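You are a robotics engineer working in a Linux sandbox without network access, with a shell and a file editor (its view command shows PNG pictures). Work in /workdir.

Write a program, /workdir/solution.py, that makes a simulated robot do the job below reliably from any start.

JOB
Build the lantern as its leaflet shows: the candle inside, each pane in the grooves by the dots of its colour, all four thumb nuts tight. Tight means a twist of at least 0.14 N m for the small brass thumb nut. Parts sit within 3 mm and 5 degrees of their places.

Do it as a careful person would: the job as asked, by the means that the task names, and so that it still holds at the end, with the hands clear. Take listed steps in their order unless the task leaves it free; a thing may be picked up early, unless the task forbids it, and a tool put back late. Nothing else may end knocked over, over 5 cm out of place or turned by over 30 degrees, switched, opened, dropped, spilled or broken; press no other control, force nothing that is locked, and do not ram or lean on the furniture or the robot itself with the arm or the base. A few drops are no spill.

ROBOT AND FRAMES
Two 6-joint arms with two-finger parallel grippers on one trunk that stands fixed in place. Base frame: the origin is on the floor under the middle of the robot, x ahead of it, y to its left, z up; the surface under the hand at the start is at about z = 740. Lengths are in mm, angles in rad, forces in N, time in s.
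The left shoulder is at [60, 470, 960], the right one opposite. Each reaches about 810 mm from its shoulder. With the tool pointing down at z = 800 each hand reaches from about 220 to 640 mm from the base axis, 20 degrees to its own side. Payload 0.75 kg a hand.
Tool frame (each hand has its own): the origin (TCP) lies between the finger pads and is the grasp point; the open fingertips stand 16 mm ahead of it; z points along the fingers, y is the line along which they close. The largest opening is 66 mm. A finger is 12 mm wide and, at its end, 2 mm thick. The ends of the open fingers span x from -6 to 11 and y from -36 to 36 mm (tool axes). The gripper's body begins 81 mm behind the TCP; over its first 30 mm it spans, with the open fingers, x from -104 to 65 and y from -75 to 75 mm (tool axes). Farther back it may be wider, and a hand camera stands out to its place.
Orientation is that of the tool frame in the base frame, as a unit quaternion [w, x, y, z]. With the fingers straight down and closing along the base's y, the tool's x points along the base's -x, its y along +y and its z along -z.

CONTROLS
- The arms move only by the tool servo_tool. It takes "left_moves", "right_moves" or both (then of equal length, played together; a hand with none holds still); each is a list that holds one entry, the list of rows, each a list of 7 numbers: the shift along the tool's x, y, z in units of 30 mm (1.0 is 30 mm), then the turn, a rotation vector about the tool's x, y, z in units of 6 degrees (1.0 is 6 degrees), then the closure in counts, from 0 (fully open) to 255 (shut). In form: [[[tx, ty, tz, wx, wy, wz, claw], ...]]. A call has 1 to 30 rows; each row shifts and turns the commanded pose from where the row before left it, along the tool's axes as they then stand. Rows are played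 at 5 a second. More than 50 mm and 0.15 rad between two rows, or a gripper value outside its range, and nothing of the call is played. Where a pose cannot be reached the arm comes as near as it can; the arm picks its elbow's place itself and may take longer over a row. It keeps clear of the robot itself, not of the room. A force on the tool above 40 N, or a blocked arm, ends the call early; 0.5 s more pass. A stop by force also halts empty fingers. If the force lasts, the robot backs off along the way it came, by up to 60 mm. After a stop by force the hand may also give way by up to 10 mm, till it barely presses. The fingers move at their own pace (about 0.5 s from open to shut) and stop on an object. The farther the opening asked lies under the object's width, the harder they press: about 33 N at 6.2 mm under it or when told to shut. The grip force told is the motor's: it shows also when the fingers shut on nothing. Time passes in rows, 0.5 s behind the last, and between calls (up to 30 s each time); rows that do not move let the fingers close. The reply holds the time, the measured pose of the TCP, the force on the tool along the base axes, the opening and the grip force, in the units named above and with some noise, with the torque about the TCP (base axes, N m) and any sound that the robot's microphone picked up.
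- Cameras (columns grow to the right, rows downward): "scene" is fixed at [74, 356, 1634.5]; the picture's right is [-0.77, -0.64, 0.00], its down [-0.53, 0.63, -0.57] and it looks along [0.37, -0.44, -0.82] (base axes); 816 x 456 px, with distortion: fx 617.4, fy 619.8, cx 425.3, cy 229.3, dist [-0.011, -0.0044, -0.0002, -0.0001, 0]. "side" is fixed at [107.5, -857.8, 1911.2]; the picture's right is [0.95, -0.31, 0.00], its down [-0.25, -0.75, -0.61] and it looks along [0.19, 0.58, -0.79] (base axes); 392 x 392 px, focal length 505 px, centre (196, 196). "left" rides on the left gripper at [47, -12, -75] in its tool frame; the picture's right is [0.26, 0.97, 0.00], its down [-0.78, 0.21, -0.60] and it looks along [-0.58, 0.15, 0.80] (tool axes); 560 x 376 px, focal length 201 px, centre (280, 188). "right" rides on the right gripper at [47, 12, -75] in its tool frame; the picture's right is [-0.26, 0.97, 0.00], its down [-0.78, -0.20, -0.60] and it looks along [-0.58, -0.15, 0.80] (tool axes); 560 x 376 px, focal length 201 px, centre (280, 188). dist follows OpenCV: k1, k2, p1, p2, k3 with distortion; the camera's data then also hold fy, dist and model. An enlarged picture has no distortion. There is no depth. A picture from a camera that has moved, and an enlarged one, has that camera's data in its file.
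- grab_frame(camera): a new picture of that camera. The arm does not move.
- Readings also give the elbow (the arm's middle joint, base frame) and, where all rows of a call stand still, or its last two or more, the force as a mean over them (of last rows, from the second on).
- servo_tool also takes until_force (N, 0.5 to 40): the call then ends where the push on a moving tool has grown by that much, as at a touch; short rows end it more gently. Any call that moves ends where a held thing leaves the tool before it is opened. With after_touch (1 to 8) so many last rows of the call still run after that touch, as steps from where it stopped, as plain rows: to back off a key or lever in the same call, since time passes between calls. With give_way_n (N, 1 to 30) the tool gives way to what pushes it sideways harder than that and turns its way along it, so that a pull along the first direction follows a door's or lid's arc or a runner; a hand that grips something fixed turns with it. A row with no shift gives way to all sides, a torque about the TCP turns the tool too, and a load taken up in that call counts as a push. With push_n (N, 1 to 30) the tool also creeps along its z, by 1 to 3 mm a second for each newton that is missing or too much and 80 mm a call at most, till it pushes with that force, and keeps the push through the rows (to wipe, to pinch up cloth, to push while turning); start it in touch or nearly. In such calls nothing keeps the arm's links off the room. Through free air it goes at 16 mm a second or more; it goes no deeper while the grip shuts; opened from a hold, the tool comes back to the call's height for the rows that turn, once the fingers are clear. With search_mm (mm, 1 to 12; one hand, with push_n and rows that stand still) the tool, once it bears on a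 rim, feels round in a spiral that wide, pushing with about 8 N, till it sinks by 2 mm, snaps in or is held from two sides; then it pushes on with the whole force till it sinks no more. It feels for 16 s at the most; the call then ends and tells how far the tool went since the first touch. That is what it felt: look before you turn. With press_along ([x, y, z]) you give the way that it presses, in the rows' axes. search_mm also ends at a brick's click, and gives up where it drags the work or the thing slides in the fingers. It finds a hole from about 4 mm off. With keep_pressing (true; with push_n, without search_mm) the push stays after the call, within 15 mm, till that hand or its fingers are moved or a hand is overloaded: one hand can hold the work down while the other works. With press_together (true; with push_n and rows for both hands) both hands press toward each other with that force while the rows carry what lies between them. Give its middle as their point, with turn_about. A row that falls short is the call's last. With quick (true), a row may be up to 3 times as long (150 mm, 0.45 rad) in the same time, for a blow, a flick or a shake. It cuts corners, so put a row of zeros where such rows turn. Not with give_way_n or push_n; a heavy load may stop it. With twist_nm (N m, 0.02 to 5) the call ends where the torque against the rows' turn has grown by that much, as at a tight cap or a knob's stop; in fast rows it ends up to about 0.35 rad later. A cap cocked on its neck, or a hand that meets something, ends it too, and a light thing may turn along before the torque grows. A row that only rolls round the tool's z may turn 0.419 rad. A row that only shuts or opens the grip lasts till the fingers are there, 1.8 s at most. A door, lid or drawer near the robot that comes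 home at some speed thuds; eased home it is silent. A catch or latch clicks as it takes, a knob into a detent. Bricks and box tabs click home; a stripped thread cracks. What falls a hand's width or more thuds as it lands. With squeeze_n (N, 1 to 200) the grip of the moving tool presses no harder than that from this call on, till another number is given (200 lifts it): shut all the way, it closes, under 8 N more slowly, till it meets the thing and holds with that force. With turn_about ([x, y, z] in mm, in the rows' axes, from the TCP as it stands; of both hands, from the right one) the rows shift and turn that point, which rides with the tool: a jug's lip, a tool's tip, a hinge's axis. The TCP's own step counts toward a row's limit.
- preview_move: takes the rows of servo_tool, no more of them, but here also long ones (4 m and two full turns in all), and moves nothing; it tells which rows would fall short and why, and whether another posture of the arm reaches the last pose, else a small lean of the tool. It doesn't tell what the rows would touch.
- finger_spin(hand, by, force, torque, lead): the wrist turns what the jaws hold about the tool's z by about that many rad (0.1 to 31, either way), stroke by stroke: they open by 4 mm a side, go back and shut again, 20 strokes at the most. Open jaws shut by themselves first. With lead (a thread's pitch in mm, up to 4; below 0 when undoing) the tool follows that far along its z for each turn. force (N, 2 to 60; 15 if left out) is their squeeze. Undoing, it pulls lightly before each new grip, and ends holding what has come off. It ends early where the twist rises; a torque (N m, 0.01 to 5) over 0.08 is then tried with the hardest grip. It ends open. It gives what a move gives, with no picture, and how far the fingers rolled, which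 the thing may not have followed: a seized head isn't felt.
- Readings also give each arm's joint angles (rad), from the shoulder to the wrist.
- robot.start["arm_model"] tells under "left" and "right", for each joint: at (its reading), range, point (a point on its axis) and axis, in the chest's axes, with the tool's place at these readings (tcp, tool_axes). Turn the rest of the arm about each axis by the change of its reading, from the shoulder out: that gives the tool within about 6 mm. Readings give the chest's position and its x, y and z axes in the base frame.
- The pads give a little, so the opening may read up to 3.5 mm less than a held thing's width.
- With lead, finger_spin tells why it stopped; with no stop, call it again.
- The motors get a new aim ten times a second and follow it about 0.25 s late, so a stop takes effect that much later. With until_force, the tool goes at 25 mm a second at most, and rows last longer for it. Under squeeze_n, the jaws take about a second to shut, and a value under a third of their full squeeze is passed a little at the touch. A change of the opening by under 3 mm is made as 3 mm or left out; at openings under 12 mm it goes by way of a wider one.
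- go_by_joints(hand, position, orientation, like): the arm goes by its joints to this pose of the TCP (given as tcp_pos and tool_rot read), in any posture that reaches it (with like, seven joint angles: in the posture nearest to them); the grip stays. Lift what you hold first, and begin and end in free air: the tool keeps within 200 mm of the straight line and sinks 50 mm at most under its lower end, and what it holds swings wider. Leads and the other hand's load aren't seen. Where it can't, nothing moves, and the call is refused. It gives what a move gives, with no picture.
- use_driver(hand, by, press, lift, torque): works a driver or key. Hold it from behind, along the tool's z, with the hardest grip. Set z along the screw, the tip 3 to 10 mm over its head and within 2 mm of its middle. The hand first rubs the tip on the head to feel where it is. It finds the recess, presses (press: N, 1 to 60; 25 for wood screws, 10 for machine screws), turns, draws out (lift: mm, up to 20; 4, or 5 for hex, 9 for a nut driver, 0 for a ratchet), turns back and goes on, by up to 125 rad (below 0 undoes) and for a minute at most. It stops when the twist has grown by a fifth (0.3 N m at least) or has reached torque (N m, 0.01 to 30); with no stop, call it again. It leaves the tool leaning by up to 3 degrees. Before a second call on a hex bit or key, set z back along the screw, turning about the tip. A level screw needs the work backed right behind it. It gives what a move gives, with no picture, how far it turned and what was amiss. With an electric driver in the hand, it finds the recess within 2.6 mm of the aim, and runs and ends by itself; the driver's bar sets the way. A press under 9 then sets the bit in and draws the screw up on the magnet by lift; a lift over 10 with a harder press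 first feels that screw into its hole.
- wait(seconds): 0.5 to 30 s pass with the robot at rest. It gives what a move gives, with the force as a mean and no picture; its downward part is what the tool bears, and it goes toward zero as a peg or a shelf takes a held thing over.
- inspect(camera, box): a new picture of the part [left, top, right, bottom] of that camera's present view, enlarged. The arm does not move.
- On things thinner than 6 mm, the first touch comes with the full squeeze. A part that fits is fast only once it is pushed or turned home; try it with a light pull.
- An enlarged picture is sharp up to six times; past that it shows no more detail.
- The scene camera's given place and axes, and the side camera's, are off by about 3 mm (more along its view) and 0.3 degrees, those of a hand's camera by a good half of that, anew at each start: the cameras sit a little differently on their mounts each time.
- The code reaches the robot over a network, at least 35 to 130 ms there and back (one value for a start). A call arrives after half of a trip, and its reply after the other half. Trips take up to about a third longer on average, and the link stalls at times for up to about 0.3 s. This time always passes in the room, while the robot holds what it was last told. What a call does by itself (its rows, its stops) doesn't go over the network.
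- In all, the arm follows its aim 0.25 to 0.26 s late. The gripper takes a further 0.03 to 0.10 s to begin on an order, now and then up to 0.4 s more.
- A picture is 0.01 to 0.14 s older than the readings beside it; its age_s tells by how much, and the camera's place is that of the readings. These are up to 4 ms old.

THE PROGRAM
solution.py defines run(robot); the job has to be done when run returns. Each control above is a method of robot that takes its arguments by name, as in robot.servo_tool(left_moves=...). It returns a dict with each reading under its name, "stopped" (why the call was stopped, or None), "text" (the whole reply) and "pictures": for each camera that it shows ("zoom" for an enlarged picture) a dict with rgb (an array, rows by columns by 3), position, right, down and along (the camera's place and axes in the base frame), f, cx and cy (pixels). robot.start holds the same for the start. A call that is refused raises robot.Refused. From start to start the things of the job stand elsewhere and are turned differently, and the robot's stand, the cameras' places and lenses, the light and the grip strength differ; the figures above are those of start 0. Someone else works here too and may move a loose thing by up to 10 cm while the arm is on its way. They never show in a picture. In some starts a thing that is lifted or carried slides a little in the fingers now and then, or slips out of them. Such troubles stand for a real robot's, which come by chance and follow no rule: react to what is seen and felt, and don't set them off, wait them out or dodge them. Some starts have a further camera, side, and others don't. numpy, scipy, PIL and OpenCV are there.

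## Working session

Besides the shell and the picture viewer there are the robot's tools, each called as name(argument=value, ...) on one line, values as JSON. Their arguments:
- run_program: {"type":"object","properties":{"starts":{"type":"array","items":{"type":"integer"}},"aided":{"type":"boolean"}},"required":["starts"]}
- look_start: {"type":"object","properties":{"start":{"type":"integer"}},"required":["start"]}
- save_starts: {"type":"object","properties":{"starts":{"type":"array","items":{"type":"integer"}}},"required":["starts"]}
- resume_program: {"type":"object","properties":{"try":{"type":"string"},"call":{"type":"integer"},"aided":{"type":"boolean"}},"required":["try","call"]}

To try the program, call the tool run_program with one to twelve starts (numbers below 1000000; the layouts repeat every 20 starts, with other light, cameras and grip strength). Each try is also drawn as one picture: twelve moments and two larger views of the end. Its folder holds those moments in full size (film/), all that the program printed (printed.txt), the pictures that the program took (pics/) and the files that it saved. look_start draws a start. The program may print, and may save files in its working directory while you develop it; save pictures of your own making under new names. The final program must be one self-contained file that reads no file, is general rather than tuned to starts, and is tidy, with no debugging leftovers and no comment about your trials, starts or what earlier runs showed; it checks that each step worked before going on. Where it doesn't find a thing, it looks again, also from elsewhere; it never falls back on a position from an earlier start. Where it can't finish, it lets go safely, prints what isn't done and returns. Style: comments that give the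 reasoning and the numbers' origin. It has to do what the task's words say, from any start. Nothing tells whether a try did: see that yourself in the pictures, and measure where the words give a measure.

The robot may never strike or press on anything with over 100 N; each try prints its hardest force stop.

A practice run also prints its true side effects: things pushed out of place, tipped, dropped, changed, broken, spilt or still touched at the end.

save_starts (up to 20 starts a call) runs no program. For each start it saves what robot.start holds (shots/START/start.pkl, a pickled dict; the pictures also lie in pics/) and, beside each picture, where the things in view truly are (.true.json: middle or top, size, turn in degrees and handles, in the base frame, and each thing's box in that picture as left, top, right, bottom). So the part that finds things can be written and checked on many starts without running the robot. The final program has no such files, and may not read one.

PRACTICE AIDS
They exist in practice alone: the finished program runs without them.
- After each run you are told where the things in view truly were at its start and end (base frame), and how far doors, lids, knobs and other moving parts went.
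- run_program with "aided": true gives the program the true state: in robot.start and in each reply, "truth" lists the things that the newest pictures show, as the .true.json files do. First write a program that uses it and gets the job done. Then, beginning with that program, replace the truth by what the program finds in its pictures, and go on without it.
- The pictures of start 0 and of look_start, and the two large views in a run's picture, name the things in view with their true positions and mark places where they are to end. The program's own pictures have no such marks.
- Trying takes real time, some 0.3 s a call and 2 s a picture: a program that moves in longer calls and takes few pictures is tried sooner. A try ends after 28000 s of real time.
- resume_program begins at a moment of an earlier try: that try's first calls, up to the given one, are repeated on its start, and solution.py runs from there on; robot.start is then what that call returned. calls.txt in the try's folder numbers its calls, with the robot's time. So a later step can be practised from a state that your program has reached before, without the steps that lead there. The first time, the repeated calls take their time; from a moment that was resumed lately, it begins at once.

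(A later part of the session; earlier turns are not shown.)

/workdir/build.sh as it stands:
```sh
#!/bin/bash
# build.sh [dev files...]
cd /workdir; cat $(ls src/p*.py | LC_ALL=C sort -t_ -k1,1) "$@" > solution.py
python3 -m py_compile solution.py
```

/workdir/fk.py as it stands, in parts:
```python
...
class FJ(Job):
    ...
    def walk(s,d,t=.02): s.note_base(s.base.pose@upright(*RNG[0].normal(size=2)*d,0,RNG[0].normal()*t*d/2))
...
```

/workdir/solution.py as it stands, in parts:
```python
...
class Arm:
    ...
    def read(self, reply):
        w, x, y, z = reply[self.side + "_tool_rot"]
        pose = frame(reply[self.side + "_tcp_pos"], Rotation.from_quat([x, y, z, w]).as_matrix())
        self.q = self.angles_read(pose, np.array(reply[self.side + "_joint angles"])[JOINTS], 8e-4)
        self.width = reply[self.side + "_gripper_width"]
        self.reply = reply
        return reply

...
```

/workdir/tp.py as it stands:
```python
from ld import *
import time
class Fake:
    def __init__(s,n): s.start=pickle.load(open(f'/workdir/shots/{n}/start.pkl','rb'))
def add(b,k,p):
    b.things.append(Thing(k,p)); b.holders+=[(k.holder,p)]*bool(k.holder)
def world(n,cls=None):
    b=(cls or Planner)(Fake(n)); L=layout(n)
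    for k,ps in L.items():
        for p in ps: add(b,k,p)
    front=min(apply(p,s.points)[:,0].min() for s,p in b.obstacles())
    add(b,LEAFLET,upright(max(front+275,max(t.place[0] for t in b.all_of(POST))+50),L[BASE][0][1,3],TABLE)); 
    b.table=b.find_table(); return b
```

run_program(starts=[40,46,51,52,57,59], aided=true)

```text
start 40: the program ran to its end; ended at 476 s after 279 calls; force stops 0; side effects: none; picture: runs/044_start40/film.png
truly, at the start (base frame, mm): weighted lantern base middle [422.0, -77.0, 812.0], turned 125.0 degrees; grooved post middle [495.0, -287.0, 800.0], turned -90.0 degrees; grooved post middle [495.0, -339.0, 800.0], turned -90.0 degrees; grooved post middle [495.0, -391.0, 800.0], turned -90.0 degrees; grooved post middle [495.0, -443.0, 800.0], turned -90.0 degrees; red pane middle [471.0, 216.0, 798.0], turned -3.0 degrees; yellow pane middle [473.0, 266.0, 798.0], turned -3.0 degrees; blue pane middle [465.0, 116.0, 798.0], turned -3.0 degrees; green pane middle [468.0, 166.0, 798.0], turned -3.0 degrees; battery candle middle [365.0, 73.0, 761.0], turned 22.0 degrees; lantern roof middle [350.0, -434.0, 759.0], turned -38.0 degrees; small brass thumb nut middle [306.0, -205.0, 748.0], turned -163.0 degrees; small brass thumb nut middle [336.0, -309.0, 748.0], turned -97.0 degrees; small brass thumb nut middle [360.0, -208.0, 748.0], turned 38.0 degrees; small brass thumb nut middle [432.0, -313.0, 748.0], turned 133.0 degrees; pane holder middle [469.0, 191.0, 753.0], turned -93.0 degrees
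truly, at the end (base frame, mm): weighted lantern base middle [422.0, -77.0, 812.0], turned 125.0 degrees; grooved post middle [495.0, -287.0, 800.0], turned -90.0 degrees; grooved post middle [495.0, -339.0, 800.0], turned -90.0 degrees; grooved post middle [495.0, -391.0, 800.0], turned -90.0 degrees; grooved post middle [495.0, -443.0, 800.0], turned -90.0 degrees; red pane middle [471.0, 216.0, 798.0], turned -3.0 degrees; yellow pane middle [473.0, 266.0, 798.0], turned -3.0 degrees; blue pane middle [465.0, 116.0, 798.0], turned -3.0 degrees; green pane middle [468.0, 166.0, 798.0], turned -3.0 degrees; battery candle middle [365.0, 73.0, 761.0], turned 22.0 degrees; lantern roof middle [350.0, -434.0, 759.0], turned -38.0 degrees; small brass thumb nut middle [341.0, -266.0, 748.0], turned -178.0 degrees; small brass thumb nut middle [296.0, -310.0, 748.0], turned -120.0 degrees; small brass thumb nut middle [292.0, -234.0, 748.0], turned 112.0 degrees; small brass thumb nut middle [284.0, -338.0, 748.0], turned 170.0 degrees; post holder middle [495.0, -365.0, 753.0], turned -90.0 degrees

start 46: the program ran to its end; ended at 428 s after 267 calls; force stops 0; side effects: none; picture: runs/044_start46/film.png
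truly, at the start (base frame, mm): weighted lantern base middle [390.0, -27.0, 812.0], turned 52.0 degrees; grooved post middle [488.0, -239.0, 800.0], turned -89.0 degrees; grooved post middle [489.0, -291.0, 800.0], turned -89.0 degrees; grooved post middle [490.0, -343.0, 800.0], turned -89.0 degrees; grooved post middle [490.0, -395.0, 800.0], turned -89.0 degrees; red pane middle [459.0, 238.0, 798.0], turned -22.0 degrees; yellow pane middle [478.0, 284.0, 798.0], turned -22.0 degrees; blue pane middle [422.0, 145.0, 798.0], turned -22.0 degrees; green pane middle [441.0, 191.0, 798.0], turned -22.0 degrees; battery candle middle [321.0, 133.0, 761.0], turned 59.0 degrees; lantern roof middle [342.0, -427.0, 759.0], turned 103.0 degrees; small brass thumb nut middle [295.0, -170.0, 748.0], turned -29.0 degrees; small brass thumb nut middle [396.0, -227.0, 748.0], turned -52.0 degrees; small brass thumb nut middle [466.0, -179.0, 748.0], turned 19.0 degrees; small brass thumb nut middle [309.0, -295.0, 748.0], turned -93.0 degrees; pane holder middle [450.0, 215.0, 753.0], turned -112.0 degrees
truly, at the end (base frame, mm): weighted lantern base middle [390.0, -27.0, 812.0], turned 52.0 degrees; grooved post middle [488.0, -239.0, 800.0], turned -89.0 degrees; grooved post middle [489.0, -291.0, 800.0], turned -89.0 degrees; grooved post middle [490.0, -343.0, 800.0], turned -89.0 degrees; grooved post middle [490.0, -395.0, 800.0], turned -89.0 degrees; red pane middle [459.0, 238.0, 798.0], turned -22.0 degrees; yellow pane middle [478.0, 284.0, 798.0], turned -22.0 degrees; blue pane middle [422.0, 145.0, 798.0], turned -22.0 degrees; green pane middle [441.0, 191.0, 798.0], turned -22.0 degrees; battery candle middle [321.0, 133.0, 761.0], turned 59.0 degrees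; lantern roof middle [342.0, -427.0, 759.0], turned 103.0 degrees; small brass thumb nut middle [297.0, -306.0, 748.0], turned -73.0 degrees; small brass thumb nut middle [314.0, -207.0, 748.0], turned 37.0 degrees; small brass thumb nut middle [314.0, -325.0, 750.0], turned 112.0 degrees; small brass thumb nut middle [343.0, -269.0, 748.0], turned -101.0 degrees; post holder middle [489.0, -317.0, 753.0], turned -89.0 degrees

start 51: the program ran to its end; ended at 505 s after 300 calls; force stops 1, the hardest at 40 N; side effects: lantern nut3 on the floor; picture: runs/044_start51/film.png
truly, at the start (base frame, mm): weighted lantern base middle [444.0, -164.0, 812.0], turned 170.0 degrees; grooved post middle [485.0, -372.0, 800.0], turned -87.0 degrees; grooved post middle [488.0, -424.0, 800.0], turned -87.0 degrees; grooved post middle [491.0, -476.0, 800.0], turned -87.0 degrees; grooved post middle [494.0, -528.0, 800.0], turned -87.0 degrees; red pane middle [435.0, 121.0, 798.0], turned 16.0 degrees; yellow pane middle [422.0, 169.0, 798.0], turned 16.0 degrees; blue pane middle [462.0, 25.0, 798.0], turned 16.0 degrees; green pane middle [448.0, 73.0, 798.0], turned 16.0 degrees; battery candle middle [314.0, -27.0, 761.0], turned 140.0 degrees; lantern roof middle [332.0, -504.0, 759.0], turned -85.0 degrees; small brass thumb nut middle [316.0, -188.0, 748.0], turned -57.0 degrees; small brass thumb nut middle [297.0, -398.0, 748.0], turned 132.0 degrees; small brass thumb nut middle [372.0, -271.0, 748.0], turned -33.0 degrees; small brass thumb nut middle [484.0, -287.0, 748.0], turned 120.0 degrees; pane holder middle [442.0, 97.0, 753.0], turned -74.0 degrees
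truly, at the end (base frame, mm): weighted lantern base middle [443.0, -165.0, 812.0], turned 170.0 degrees; grooved post middle [485.0, -372.0, 800.0], turned -87.0 degrees; grooved post middle [488.0, -424.0, 800.0], turned -87.0 degrees; grooved post middle [491.0, -476.0, 800.0], turned -87.0 degrees; grooved post middle [494.0, -528.0, 800.0], turned -87.0 degrees; red pane middle [435.0, 121.0, 798.0], turned 16.0 degrees; yellow pane middle [422.0, 169.0, 798.0], turned 16.0 degrees; blue pane middle [462.0, 25.0, 798.0], turned 16.0 degrees; green pane middle [448.0, 73.0, 798.0], turned 16.0 degrees; battery candle middle [314.0, -27.0, 761.0], turned 140.0 degrees; lantern roof middle [332.0, -504.0, 759.0], turned -85.0 degrees; small brass thumb nut middle [299.0, -319.0, 748.0], turned -133.0 degrees; small brass thumb nut middle [314.0, -382.0, 748.0], turned 133.0 degrees; small brass thumb nut middle [373.0, -273.0, 748.0], turned -118.0 degrees; small brass thumb nut middle [522.0, -620.0, 10.0], turned 154.0 degrees; large brass thumb nut middle [280.0, 405.0, 749.0], turned 90.0 degrees

start 52: the program ran to its end; ended at 471 s after 289 calls; force stops 1, the hardest at 47 N; side effects: lantern nut1 on the floor; picture: runs/044_start52/film.png
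truly, at the start (base frame, mm): weighted lantern base middle [462.0, -113.0, 812.0], turned 84.0 degrees; grooved post middle [500.0, -266.0, 800.0], turned -92.0 degrees; grooved post middle [498.0, -318.0, 800.0], turned -92.0 degrees; grooved post middle [496.0, -370.0, 800.0], turned -92.0 degrees; grooved post middle [494.0, -422.0, 800.0], turned -92.0 degrees; red pane middle [414.0, 187.0, 798.0], turned -7.0 degrees; yellow pane middle [420.0, 236.0, 798.0], turned -7.0 degrees; blue pane middle [401.0, 87.0, 798.0], turned -7.0 degrees; green pane middle [407.0, 137.0, 798.0], turned -7.0 degrees; battery candle middle [326.0, -45.0, 761.0], turned -59.0 degrees; lantern roof middle [368.0, -395.0, 759.0], turned -93.0 degrees; small brass thumb nut middle [340.0, -147.0, 748.0], turned 99.0 degrees; small brass thumb nut middle [277.0, -218.0, 748.0], turned 121.0 degrees; small brass thumb nut middle [393.0, -223.0, 748.0], turned 81.0 degrees; small brass thumb nut middle [313.0, -280.0, 748.0], turned -44.0 degrees; pane holder middle [410.0, 162.0, 753.0], turned -97.0 degrees
truly, at the end (base frame, mm): weighted lantern base middle [462.0, -113.0, 812.0], turned 84.0 degrees; grooved post middle [500.0, -266.0, 800.0], turned -92.0 degrees; grooved post middle [498.0, -318.0, 800.0], turned -92.0 degrees; grooved post middle [496.0, -370.0, 800.0], turned -92.0 degrees; grooved post middle [494.0, -422.0, 800.0], turned -92.0 degrees; red pane middle [414.0, 187.0, 798.0], turned -7.0 degrees; yellow pane middle [420.0, 236.0, 798.0], turned -7.0 degrees; blue pane middle [401.0, 87.0, 798.0], turned -7.0 degrees; green pane middle [407.0, 137.0, 798.0], turned -7.0 degrees; battery candle middle [326.0, -45.0, 761.0], turned -59.0 degrees;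 lantern roof middle [368.0, -395.0, 759.0], turned -93.0 degrees; small brass thumb nut middle [372.0, -103.0, 748.0], turned 104.0 degrees; small brass thumb nut middle [225.0, -183.0, 8.0], turned 140.0 degrees; small brass thumb nut middle [319.0, -302.0, 750.0], turned -51.0 degrees; small brass thumb nut middle [311.0, -279.0, 748.0], turned -47.0 degrees; post holder middle [497.0, -344.0, 753.0], turned -92.0 degrees

start 57: the program ran to its end; ended at 518 s after 302 calls; force stops 0; side effects: lantern nut3 on the floor; picture: runs/044_start57/film.png
truly, at the start (base frame, mm): weighted lantern base middle [512.0, -11.0, 812.0], turned -92.0 degrees; grooved post middle [515.0, -217.0, 800.0], turned -83.0 degrees; grooved post middle [522.0, -269.0, 800.0], turned -83.0 degrees; grooved post middle [528.0, -321.0, 800.0], turned -83.0 degrees; grooved post middle [534.0, -372.0, 800.0], turned -83.0 degrees; red pane middle [499.0, 230.0, 798.0], turned 11.0 degrees; yellow pane middle [489.0, 279.0, 798.0], turned 11.0 degrees; blue pane middle [518.0, 131.0, 798.0], turned 11.0 degrees; green pane middle [508.0, 181.0, 798.0], turned 11.0 degrees; battery candle middle [369.0, 154.0, 761.0], turned 80.0 degrees; lantern roof middle [385.0, -315.0, 759.0], turned 15.0 degrees; small brass thumb nut middle [406.0, -16.0, 748.0], turned 3.0 degrees; small brass thumb nut middle [401.0, -197.0, 748.0], turned -151.0 degrees; small brass thumb nut middle [530.0, -125.0, 748.0], turned 127.0 degrees; small brass thumb nut middle [387.0, -114.0, 748.0], turned 84.0 degrees; post holder middle [525.0, -295.0, 753.0], turned -83.0 degrees
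truly, at the end (base frame, mm): weighted lantern base middle [512.0, -11.0, 812.0], turned -92.0 degrees; grooved post middle [515.0, -217.0, 800.0], turned -83.0 degrees; grooved post middle [522.0, -269.0, 800.0], turned -83.0 degrees; grooved post middle [528.0, -321.0, 800.0], turned -83.0 degrees; grooved post middle [534.0, -372.0, 800.0], turned -83.0 degrees; red pane middle [499.0, 230.0, 798.0], turned 11.0 degrees; yellow pane middle [489.0, 279.0, 798.0], turned 11.0 degrees; blue pane middle [518.0, 131.0, 798.0], turned 11.0 degrees; green pane middle [508.0, 181.0, 798.0], turned 11.0 degrees; battery candle middle [369.0, 154.0, 761.0], turned 80.0 degrees; lantern roof middle [385.0, -315.0, 759.0], turned 15.0 degrees; small brass thumb nut middle [408.0, -14.0, 748.0], turned -88.0 degrees; small brass thumb nut middle [353.0, -191.0, 748.0], turned -151.0 degrees; small brass thumb nut middle [338.0, -127.0, 748.0], turned -36.0 degrees; small brass thumb nut middle [246.0, -163.0, 10.0], turned -119.0 degrees; large brass thumb nut middle [330.0, 555.0, 749.0], turned 90.0 degrees

start 59: the program ran to its end; ended at 415 s after 269 calls; force stops 0; side effects: none; picture: runs/044_start59/film.png
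truly, at the start (base frame, mm): weighted lantern base middle [383.0, 38.0, 812.0], turned -29.0 degrees; grooved post middle [495.0, -187.0, 800.0], turned -90.0 degrees; grooved post middle [495.0, -239.0, 800.0], turned -90.0 degrees; grooved post middle [495.0, -291.0, 800.0], turned -90.0 degrees; grooved post middle [495.0, -343.0, 800.0], turned -90.0 degrees; red pane middle [421.0, 298.0, 798.0], turned 12.0 degrees; yellow pane middle [410.0, 347.0, 798.0], turned 12.0 degrees; blue pane middle [442.0, 201.0, 798.0], turned 12.0 degrees; green pane middle [431.0, 249.0, 798.0], turned 12.0 degrees; battery candle middle [295.0, 209.0, 761.0], turned -165.0 degrees; lantern roof middle [379.0, -335.0, 759.0], turned -87.0 degrees; small brass thumb nut middle [326.0, -131.0, 748.0], turned 74.0 degrees; small brass thumb nut middle [335.0, -199.0, 748.0], turned 154.0 degrees; small brass thumb nut middle [407.0, -78.0, 748.0], turned -166.0 degrees; small brass thumb nut middle [435.0, -182.0, 748.0], turned -41.0 degrees; pane holder middle [426.0, 274.0, 753.0], turned -78.0 degrees
truly, at the end (base frame, mm): weighted lantern base middle [383.0, 38.0, 812.0], turned -29.0 degrees; grooved post middle [495.0, -187.0, 800.0], turned -90.0 degrees; grooved post middle [495.0, -239.0, 800.0], turned -90.0 degrees; grooved post middle [495.0, -291.0, 800.0], turned -90.0 degrees; grooved post middle [495.0, -343.0, 800.0], turned -90.0 degrees; red pane middle [421.0, 298.0, 798.0], turned 12.0 degrees; yellow pane middle [410.0, 347.0, 798.0], turned 12.0 degrees; blue pane middle [442.0, 201.0, 798.0], turned 12.0 degrees; green pane middle [431.0, 249.0, 798.0], turned 12.0 degrees; battery candle middle [295.0, 209.0, 761.0], turned -165.0 degrees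; lantern roof middle [379.0, -335.0, 759.0], turned -87.0 degrees; small brass thumb nut middle [321.0, -234.0, 748.0], turned 96.0 degrees; small brass thumb nut middle [384.0, -204.0, 748.0], turned 157.0 degrees; small brass thumb nut middle [336.0, -158.0, 748.0], turned -165.0 degrees; small brass thumb nut middle [353.0, -254.0, 750.0], turned -45.0 degrees; post holder middle [495.0, -265.0, 753.0], turned -90.0 degrees
```

```bash
cd /workdir; for s in 40 46 51 52 57 59; do echo == $s; sed -n '/checkpoint 2survey/,$p' runs/044_start$s/note.txt | grep -E "DROP|ERR|confirm|plan_turn|plan_ferry|TROUBLE|TRUTH|!!" | cut -c1-170 | head -22; done
```

```text
== 40
[122|63] DROP [ 368. -404.  757.]
[134|65] DROP [ 291. -310.  787.]
[146|67] DROP [ 301. -237.  768.]
[159|68] DROP [ 352. -304.  812.]
[169|74] confirm nut True fallen 0 [ 276. -340.  740.] [0.46, 0.26, 0.32, 0.29, 0.34, 0.42, 0.32, 0.33]
[171|75] confirm nut True fallen 0 [ 288. -312.  740.] [0.5, 0.25, 0.34, 0.38, 0.34, 0.42, 0.41, 0.29]
[173|76] confirm nut True fallen 2 [ 292. -210.  740.] [0.54, 0.21, 0.33, 0.39, 0.39, 0.39, 0.34, 0.34]
[222|97] confirm nut True fallen 0 [ 366. -405.  750.] [0.52, 0.31, 0.45, 0.43, 0.36, 0.39, 0.42, 0.42]
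[222|97] plan_ferry nut [ 366. -405.] right 0 [ 332. -268.]
[240|101] plan_turn 2 [ 292. -210.] right 49 [ 284.  -228.9  758.6  104.  -104.    38. ]
[256|103] confirm nut True fallen 1 [ 284. -238.  740.] [0.37, 0.21, 0.34, 0.48, 0.43, 0.31, 0.82, 0.81]
[256|103] TRUTH [[341.0, -266.0, 748.0], [296.0, -310.0, 748.0], [292.0, -238.0, 750.0], [284.0, -338.0, 748.0]]
[256|103] plan_turn 1 [ 284. -238.] right 40 [ 284.  -227.7  759.5   98.4   98.4  -44.5]
[271|105] confirm nut True fallen 0 [ 284. -236.  740.] [0.46, 0.29, 0.35, 0.32, 0.28, 0.4, 0.39, 0.36]
[271|105] TRUTH [[341.0, -266.0, 748.0], [296.0, -310.0, 748.0], [292.0, -234.0, 748.0], [284.0, -338.0, 748.0]]
== 46
[122|63] DROP [ 387. -418.  756.]
[135|65] DROP [ 304. -305.  791.]
[148|67] DROP [ 317. -235.  765.]
[159|68] DROP [ 367. -305.  812.]
[164|71] confirm nut True fallen 1 [ 317. -326.  740.] [0.37, 0.24, 0.56, 0.3, 0.38, 0.61, 0.41, 0.4]
[171|75] confirm nut True fallen 0 [ 301. -306.  740.] [0.43, 0.27, 0.42, 0.37, 0.37, 0.42, 0.44, 0.37]
[173|76] confirm nut True fallen 2 [ 319. -206.  740.] [0.46, 0.21, 0.39, 0.36, 0.41, 0.33, 0.29, 0.33]
[222|97] confirm nut True fallen 0 [ 386. -418.  750.] [0.55, 0.29, 0.56, 0.44, 0.3, 0.43, 0.42, 0.38]
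[222|97] plan_ferry nut [ 386. -418.] right 0 [ 348. -268.]
[240|101] plan_turn None
[240|101] plan_ferry None
[240|101] ERR Trouble("the nut can't be carried to a free spot") run turn_over ferry
[244|102] plan_turn None
[244|102] plan_ferry None
[244|102] ERR Trouble("the nut can't be carried to a free spot") run turn_over ferry
[247|103] plan_turn None
[247|103] plan_ferry None
[247|103] ERR Trouble("the nut can't be carried to a free spot") run turn_over ferry
[250|104] plan_turn None
[250|104] plan_ferry None
[250|104] ERR Trouble("the nut can't be carried to a free spot") run turn_over ferry
[253|105] plan_turn None
== 51
[121|59] DROP [ 374. -502.  759.]
[130|61] !! servo_tool ['stopped in row 10 (right hand): the force on the tool passed its limit at 40 N (the readings are from after the stop); the commanded pose is now 
[130|61] ERR Trouble("the right arm's move ended early: stopped in row 10 (right hand): the force on the tool passed its limit at 40 N (the readings are from after the st
[157|65] DROP [ 315. -380.  766.]
[172|67] !! servo_tool ['heard: thud, thud']
[173|67] DROP [ 294. -306.  816.]
[178|70] confirm nut True fallen 0 [ 314. -380.  740.] [0.41, 0.16, 0.38, 0.33, 0.39, 0.43, 0.46, 0.32]
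[224|90] confirm nut True fallen 0 [ 373. -502.  750.] [0.55, 0.31, 0.44, 0.44, 0.34, 0.27, 0.41, 0.36]
[272|110] TROUBLE 4survey Trouble('not found: nut') advance survey
[272|110] ERR Trouble('not found: nut') run g advance g survey
[275|111] plan_ferry nut [ 373. -502.] right 0 [ 300. -316.]
== 52
[111|58] ERR Trouble("the nut isn't at [ 345. -143.] any more")
[122|60] !! servo_tool ['stopped in row 22 (right hand): the force on the tool passed its limit at 47 N (the readings are from after the stop); the commanded pose is now 
[122|60] ERR Trouble("the right arm's move ended early: stopped in row 22 (right hand): the force on the tool passed its limit at 47 N (the readings are from after the st
[147|64] !! servo_tool ['heard: thud', 'stopped in row 10 (right hand): the held thing left the tool; the commanded pose is now the measured one']
[147|64] ERR Trouble("the right arm's move ended early: stopped in row 10 (right hand): the held thing left the tool; the commanded pose is now the measured one")
[163|66] DROP [ 369. -272.  810.]
[168|69] confirm nut True fallen 0 [ 377. -100.  740.] [0.39, 0.26, 0.41, 0.38, 0.32, 0.48, 0.4, 0.42]
[183|75] confirm nut True fallen 1 [ 323. -301.  740.] [0.38, 0.31, 0.65, 0.3, 0.25, 0.46, 0.41, 0.27]
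[265|110] TROUBLE 6survey Trouble('not found: nut') advance survey
[265|110] ERR Trouble('not found: nut') run g advance g survey
[268|111] plan_turn None
[268|111] plan_ferry None
[268|111] ERR Trouble("the nut can't be carried to a free spot") run turn_over ferry
[271|112] plan_turn None
[271|112] plan_ferry None
[271|112] ERR Trouble("the nut can't be carried to a free spot") run turn_over ferry
[274|113] plan_turn None
[274|113] plan_ferry None
[274|113] ERR Trouble("the nut can't be carried to a free spot") run turn_over ferry
[277|114] plan_turn None
[277|114] plan_ferry None
[277|114] ERR Trouble("the nut can't be carried to a free spot") run turn_over ferry
== 57
[126|58] DROP [ 419. -303.  757.]
[136|60] ERR Trouble('the right hand has no free way to [ 347. -156.  804.]')
[160|64] DROP [ 349. -189.  765.]
[170|66] !! servo_tool ['heard: thud']
[171|66] !! servo_tool ['heard: thud']
[172|66] DROP [ 339. -116.  811.]
[183|71] confirm nut True fallen 0 [ 346. -189.  740.] [0.38, 0.2, 0.38, 0.34, 0.38, 0.37, 0.34, 0.31]
[226|90] confirm nut True fallen 0 [ 417. -303.  750.] [0.59, 0.34, 0.52, 0.47, 0.29, 0.41, 0.37, 0.39]
[274|110] TROUBLE 4survey Trouble('not found: nut') advance survey
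[274|110] ERR Trouble('not found: nut') run g advance g survey
[277|111] plan_ferry nut [ 417. -303.] right 0 [ 332. -124.]
== 59
[122|63] DROP [ 417. -332.  757.]
[135|65] DROP [ 321. -230.  789.]
[146|66] DROP [ 332. -157.  766.]
[157|67] DROP [ 388. -214.  811.]
[162|70] confirm nut True fallen 1 [ 348. -254.  740.] [0.26, 0.31, 0.78, 0.29, 0.42, 0.56, 0.31, 0.37]
[172|75] confirm nut True fallen 0 [ 318. -233.  740.] [0.43, 0.21, 0.39, 0.29, 0.31, 0.44, 0.42, 0.38]
[174|76] confirm nut True fallen 0 [ 333. -156.  740.] [0.43, 0.22, 0.41, 0.42, 0.28, 0.41, 0.46, 0.31]
[223|97] confirm nut True fallen 0 [ 416. -332.  750.] [0.51, 0.39, 0.35, 0.37, 0.4, 0.39, 0.31, 0.4]
[223|97] plan_ferry nut [ 416. -332.] right 0 [ 380. -204.]
[242|101] plan_turn None
[242|101] plan_ferry None
[242|101] ERR Trouble("the nut can't be carried to a free spot") run turn_over ferry
[246|102] plan_turn None
[246|102] plan_ferry None
[246|102] ERR Trouble("the nut can't be carried to a free spot") run turn_over ferry
[249|103] plan_turn None
[249|103] plan_ferry None
[249|103] ERR Trouble("the nut can't be carried to a free spot") run turn_over ferry
[252|104] plan_turn None
[252|104] plan_ferry None
[252|104] ERR Trouble("the nut can't be carried to a free spot") run turn_over ferry
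[255|105] plan_turn None
```

```bash
cd /workdir && sed -n '/checkpoint 2survey/,$p' runs/044_start52/note.txt | head -24 | cut -c1-190; echo; sed -n '/checkpoint 2survey/,$p' runs/044_start51/note.txt | sed -n 5,26p | cut -c1-190
```

```text
[107|57] == checkpoint 2survey clock 172.8
[111|58] ERR Trouble("the nut isn't at [ 345. -143.] any more")
[116|59] look_again nut [ 319.6 -276.7] moved 0.7 [0.65]
[116|59] trim [-0.3  0.3 -0.   0.   0.1  0. ] -> [-0.3  0.3 -0.   0.   0.1  0. ] 0 True
[118|59] trim [-0.1  0.6 -2.1 -0.1  0.1  0. ] -> [ 0.8 -0.5  0.8  0.1  0.2  0.1] 1 True
[121|60] look_at_load nut at [-1.1 -0.4 13.1] foot [-1.1 -0.4 18.6] lean [-0.2  0. ] w 18.7 [0.74]
[122|60] !! servo_tool ['stopped in row 22 (right hand): the force on the tool passed its limit at 47 N (the readings are from after the stop); the commanded pose is now the measured one']
[122|60] ERR Trouble("the right arm's move ended early: stopped in row 22 (right hand): the force on the tool passed its limit at 47 N (the readings are from after the stop); the commanded p
[127|61] look_at_load nut at [-1.2 -0.4 13.3] foot [-1.2 -0.4 18.8] lean [-0.2  0. ] w 18.7 [0.71]
[128|61] height_over 0.9 off [ 0.1 -0.4  0.9  0.   0.  -0.3] F [-3.4, -1.9, 4.4]
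[129|61] height_over -1.5 off [-0.7 -0.3 -1.5  0.   0.3 -0.3] F [-7.0, -5.1, 6.5]
[130|61] height_over -1.6 off [-0.2 -0.3 -1.6  0.   0.1 -0.3] F [-5.3, -5.2, 10.9]
[131|61] height_over -2.4 off [ 0.3 -0.2 -2.4  0.   0.1 -0.3] F [-5.8, -5.7, 14.8]
[132|61] height_over -2.6 off [ 0.8 -0.4 -2.6 -0.  -0.1 -0.3] F [-0.5, -2.2, 20.5]
[136|62] look_again nut [ 318.7 -276.5] moved 1.0 [0.66]
[139|63] look_again nut [ 283.4 -215.2] moved 0.6 [0.62]
[139|63] trim [ 1.3 -1.2 -0.   0.4 -0.3 -0.1] -> [ 1.3 -1.2 -0.   0.4 -0.3 -0.1] 0 True
[143|63] trim [ 0.  -3.  -2.5 -0.1  0.1 -0.3] -> [ 0.3  0.6 -0.5 -0.1  0.2 -0.1] 3 True
[146|64] look_at_load nut at [-1.8 -0.4 15.1] foot [-1.8 -0.4 20.6] lean [-0.  0.] w 18.7 [0.73]
[147|64] !! servo_tool ['heard: thud', 'stopped in row 10 (right hand): the held thing left the tool; the commanded pose is now the measured one']
[147|64] ERR Trouble("the right arm's move ended early: stopped in row 10 (right hand): the held thing left the tool; the commanded pose is now the measured one")
[154|65] look_again nut [ 398.7 -219.8] moved 0.5 [0.62]
[154|65] trim [ 1.7  0.7 -0.   0.2 -0.2  0. ] -> [ 1.7  0.7 -0.   0.2 -0.2  0. ] 0 True
[156|65] trim [ 1.6  1.2  0.1  0.2 -0.2 -0.1] -> [ 0.2 -0.3  0.4 -0.1  0.2 -0.1] 1 True

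[117|59] look_at_load nut at [-0.4 -0.5 14.4] foot [-0.4 -0.5 19.9] lean [-0.2 -0. ] w 18.7 [0.69]
[121|59] DROP [ 374. -502.  759.]
[124|60] look_again nut [ 371.6 -269.5] moved 0.5 [0.64]
[124|60] trim [ 0.9  0.4 -0.   0.1  0.   0. ] -> [ 0.9  0.4 -0.   0.1  0.   0. ] 0 True
[125|60] trim [ 0.5  0.9 -0.8 -0.1 -0.  -0.1] -> [ 0.5  0.9 -0.8 -0.1 -0.  -0.1] 0 True
[128|61] look_at_load nut at [ 0.8 -0.5 15. ] foot [ 0.8 -0.5 20.5] lean [-0.1  0. ] w 18.8 [0.61]
[130|61] !! servo_tool ['stopped in row 10 (right hand): the force on the tool passed its limit at 40 N (the readings are from after the stop); the commanded pose is now the measured one']
[130|61] ERR Trouble("the right arm's move ended early: stopped in row 10 (right hand): the force on the tool passed its limit at 40 N (the readings are from after the stop); the commanded p
[135|62] look_at_load nut at [ 0.6 -0.5 14.6] foot [ 0.6 -0.5 20.1] lean [-0.1  0. ] w 18.6 [0.67]
[136|62] height_over 1.2 off [-2.1  0.6  1.2 -0.2  0.3 -0.4] F [-0.3, 0.0, 3.6]
[137|62] height_over -1.3 off [ 0.1  0.7 -1.3 -0.2 -0.1 -0.1] F [3.2, 0.7, 3.4]
[138|62] height_over -1.3 off [-0.2  0.5 -1.3 -0.1  0.  -0.1] F [-2.6, -2.9, 5.8]
[139|62] height_over -1.6 off [-0.6  0.5 -1.6 -0.2  0.  -0.1] F [-5.2, -3.8, 10.6]
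[143|63] look_again nut [ 371.9 -271.2] moved 1.6 [0.63]
[147|64] look_again nut [ 296.9 -395.8] moved 0.1 [0.66]
[147|64] trim [ 0.2 -0.4 -0.  -0.3 -0.1  0.1] -> [ 0.2 -0.4 -0.  -0.3 -0.1  0.1] 0 True
[150|64] trim [-0.3 -1.4 -2.3 -0.1  0.1  0.4] -> [-0.6 -0.6 -0.2 -0.2  0.2  0.4] 2 True
[153|65] look_at_load nut at [-0.6 -0.5 14.3] foot [-0.5 -0.5 19.8] lean [-0.2  0. ] w 18.9 [0.7]
[157|65] DROP [ 315. -380.  766.]
[160|66] look_again nut [ 483.7 -284.2] moved 0.6 [0.62]
[164|66] trim [ 3.1 -3.1 -0.  -0.1 -0.  -0.2] -> [ 1.2 -0.7 -0.2 -0.3  0.   0.1] 4 True
[166|66] trim [ 0.4  0.2 -2.2  0.2 -0.2  0.4] -> [-1.  -0.4 -0.7 -0.2  0.5  0.3] 1 True
```

```bash
cd /workdir; head -30 src/p1_geometry.py; ./build.sh; awk 'length>120' solution.py | wc -l; awk '{ if (length>m) m=length } END {print m}' solution.py; cat > t4.py <<'EOF'
import ast,re,collections
s=open('solution.py').read(); t=ast.parse(s)
names=collections.Counter(re.findall(r'[A-Za-z_][A-Za-z_0-9]*',s))
for n in ast.walk(t):
    if isinstance(n,(ast.FunctionDef,ast.ClassDef)) and names[n.name]<2: print('unused def',n.name)
for n in t.body:
    if isinstance(n,ast.Assign):
        for x in ast.walk(n.targets[0]):
            if isinstance(x,ast.Name) and names[x.id]<2: print('unused const',x.id)
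EOF
python3 t4.py; python3 -m pyflakes solution.py 2>&1 | head; cat fk.py | head -50
```

```text
import itertools
from dataclasses import dataclass, replace

import cv2
import numpy as np
from scipy import ndimage
from scipy.optimize import least_squares
from scipy.spatial import ConvexHull
from scipy.spatial.transform import Rotation

# ----------------------------------------------------------------------------
# Poses are 4 x 4 matrices; lengths are in mm, angles in rad unless named deg.
# ----------------------------------------------------------------------------

UP = np.array([0.0, 0.0, 1.0])
POINTING_DOWN = np.diag([-1.0, 1.0, -1.0])


class Trouble(Exception):
    """A step did not work; the text says what was seen or felt."""


def turn(vector):
    return cv2.Rodrigues(np.asarray(vector, float))[0]


def turn_vector(matrix):
    return Rotation.from_matrix(matrix[:3, :3]).as_rotvec()


11
124
unused def __eq__
unused def __hash__
python3.13: No module named pyflakes
"""kinematic dry run of the whole job on the true layouts"""
from tp import *
import builtins; _p=builtins.print
def _q(*a,**k):
    if not(a and str(a[0]).startswith('A nut')): _p(*a,**k)
builtins.print=_q
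import ld, traceback
B=[None]; WORST={}; STAGE=['']; TIME=[0]
def check(arm,path):
    b=B[0]; other=b.other(arm)
    for q in path[::2]+path[-1:]:
        tool=arm.pose_at(q); skip=[t for t in b.things if norm((t.place-tool[:3,3])[:2])<(75 if t.kind is BASE and STAGE[0]=='tow' else 22)]
        g=clearance([(s,tool) for s in PALM],b.obstacles()+gripper_at(other.pose,other.width)); g=min(g,clearance(fingers_at(tool,arm.width),b.obstacles(skip+[t for t in b.things if t.kind.name.endswith('pane') or t.kind is ROOF])))
        if STAGE[0]!='towing' and g<WORST.get(STAGE[0],(3,))[0]: WORST[STAGE[0]]=(round(float(g)),arm.side[0],tool[:3,3].round().tolist())
def follow(s,path,learn=True,**k):
    if path is None or any(q is None for q in path): raise Trouble('no path')
    check(s,path); s.q=path[-1].copy(); TIME[0]+=len(path)/5+.6
def trim(s,goal,*a,**k):
    q=s.angles_for(goal,None,605); assert q is not None,'trim'; s.q=q; TIME[0]+=3; return True
def fingers(s,o):
    s.opening=o; s.width=o or s.next.width-1
def gbj(s,q): s.aim_known=True; s.q=q.copy(); TIME[0]+=3
Arm.follow,Arm.trim,Arm.set_fingers,Arm.go_by_joints,Arm.relax,Arm.next=follow,trim,fingers,gbj,lambda s:None,None
Arm.roll=lambda s,*a,**k:None
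Arm.look=lambda s,*a,**k:None
class FJ(Job):
    def look_again(s,arm,t,*a): return 0
    def look_at_base(s,arm,*a): return s.base.pose
    look_at_roof=look_at_base
    def look_at_load(s,arm): pass
    def look_at_face(s,arm):
        v=s.other(arm); middle=apply(arm.pose@arm.thing.held,UP*51); outward=bearing(middle-v.shoulder)
        heading=outward+0.8*wrapped(bearing(arm.pose[:3,1])-outward,np.pi)
        ok=s.lookout(v,middle,middle[2]+140,heading,back=220,alone=False); eye=(v.pose@v.mount)[:3,3]
        FACE.append((v.side[0],ok,round(norm(eye-middle)),round(np.degrees(np.arccos(abs(unit(eye-middle)@arm.pose[:3,1]))))))
    def look_at_offer(s,taker,pane,*a): pane.pose=s.other(taker).pose@pane.held
    def shows_in_place(s,*a): return True
    def tighten(s,*a): s.walk(WALK[0]); return .2,.2
    def walk(s,d,t=.02): s.note_base(s.base.pose@upright(*RNG[0].normal(size=2)*d,0,RNG[0].normal()*t*d/2))
    def set_pane(s,k): super().set_pane(k); s.walk(WALK[0]/3)
    def search_base(s,arm): s.lookout(arm,s.base.place)
    def stand_on(s,arm,seated): arm.move(seated@inverse(arm.thing.held)); return 0
    def close_on(s,arm,t,tool): arm.next=t.kind; super().close_on(arm,t,tool)
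    def tow(s,rod,poses):
        STAGE[0]='towing'; s.right.next=BASE; super().tow(rod,poses); STAGE[0]='tow'; s.walk(WALK[0]*.8,.03); OVER[0]=distances(apply(s.base.pose,BASE_RIM),s.table).max(); OVER[1]+=1
    def run_down(s,arm,nut): arm.move(frame((*nut.place[:2],ROOF_TOP+18.5),arm.pose[:3,:3]))
    def ferry(s,t,*a,**k): COUNT[0]+=1; super().ferry(t,*a,**k)
FACE=[]; COUNT=[0]; WALK=[0]; RNG=[np.random.default_rng(0)]; OVER=[0,0]
def dry(n,edit=None):
    b=B[0]=world(n,FJ); WORST.clear(); TIME[0]=0; COUNT[0]=0; t0=time.time(); OVER[:]=0,0
```

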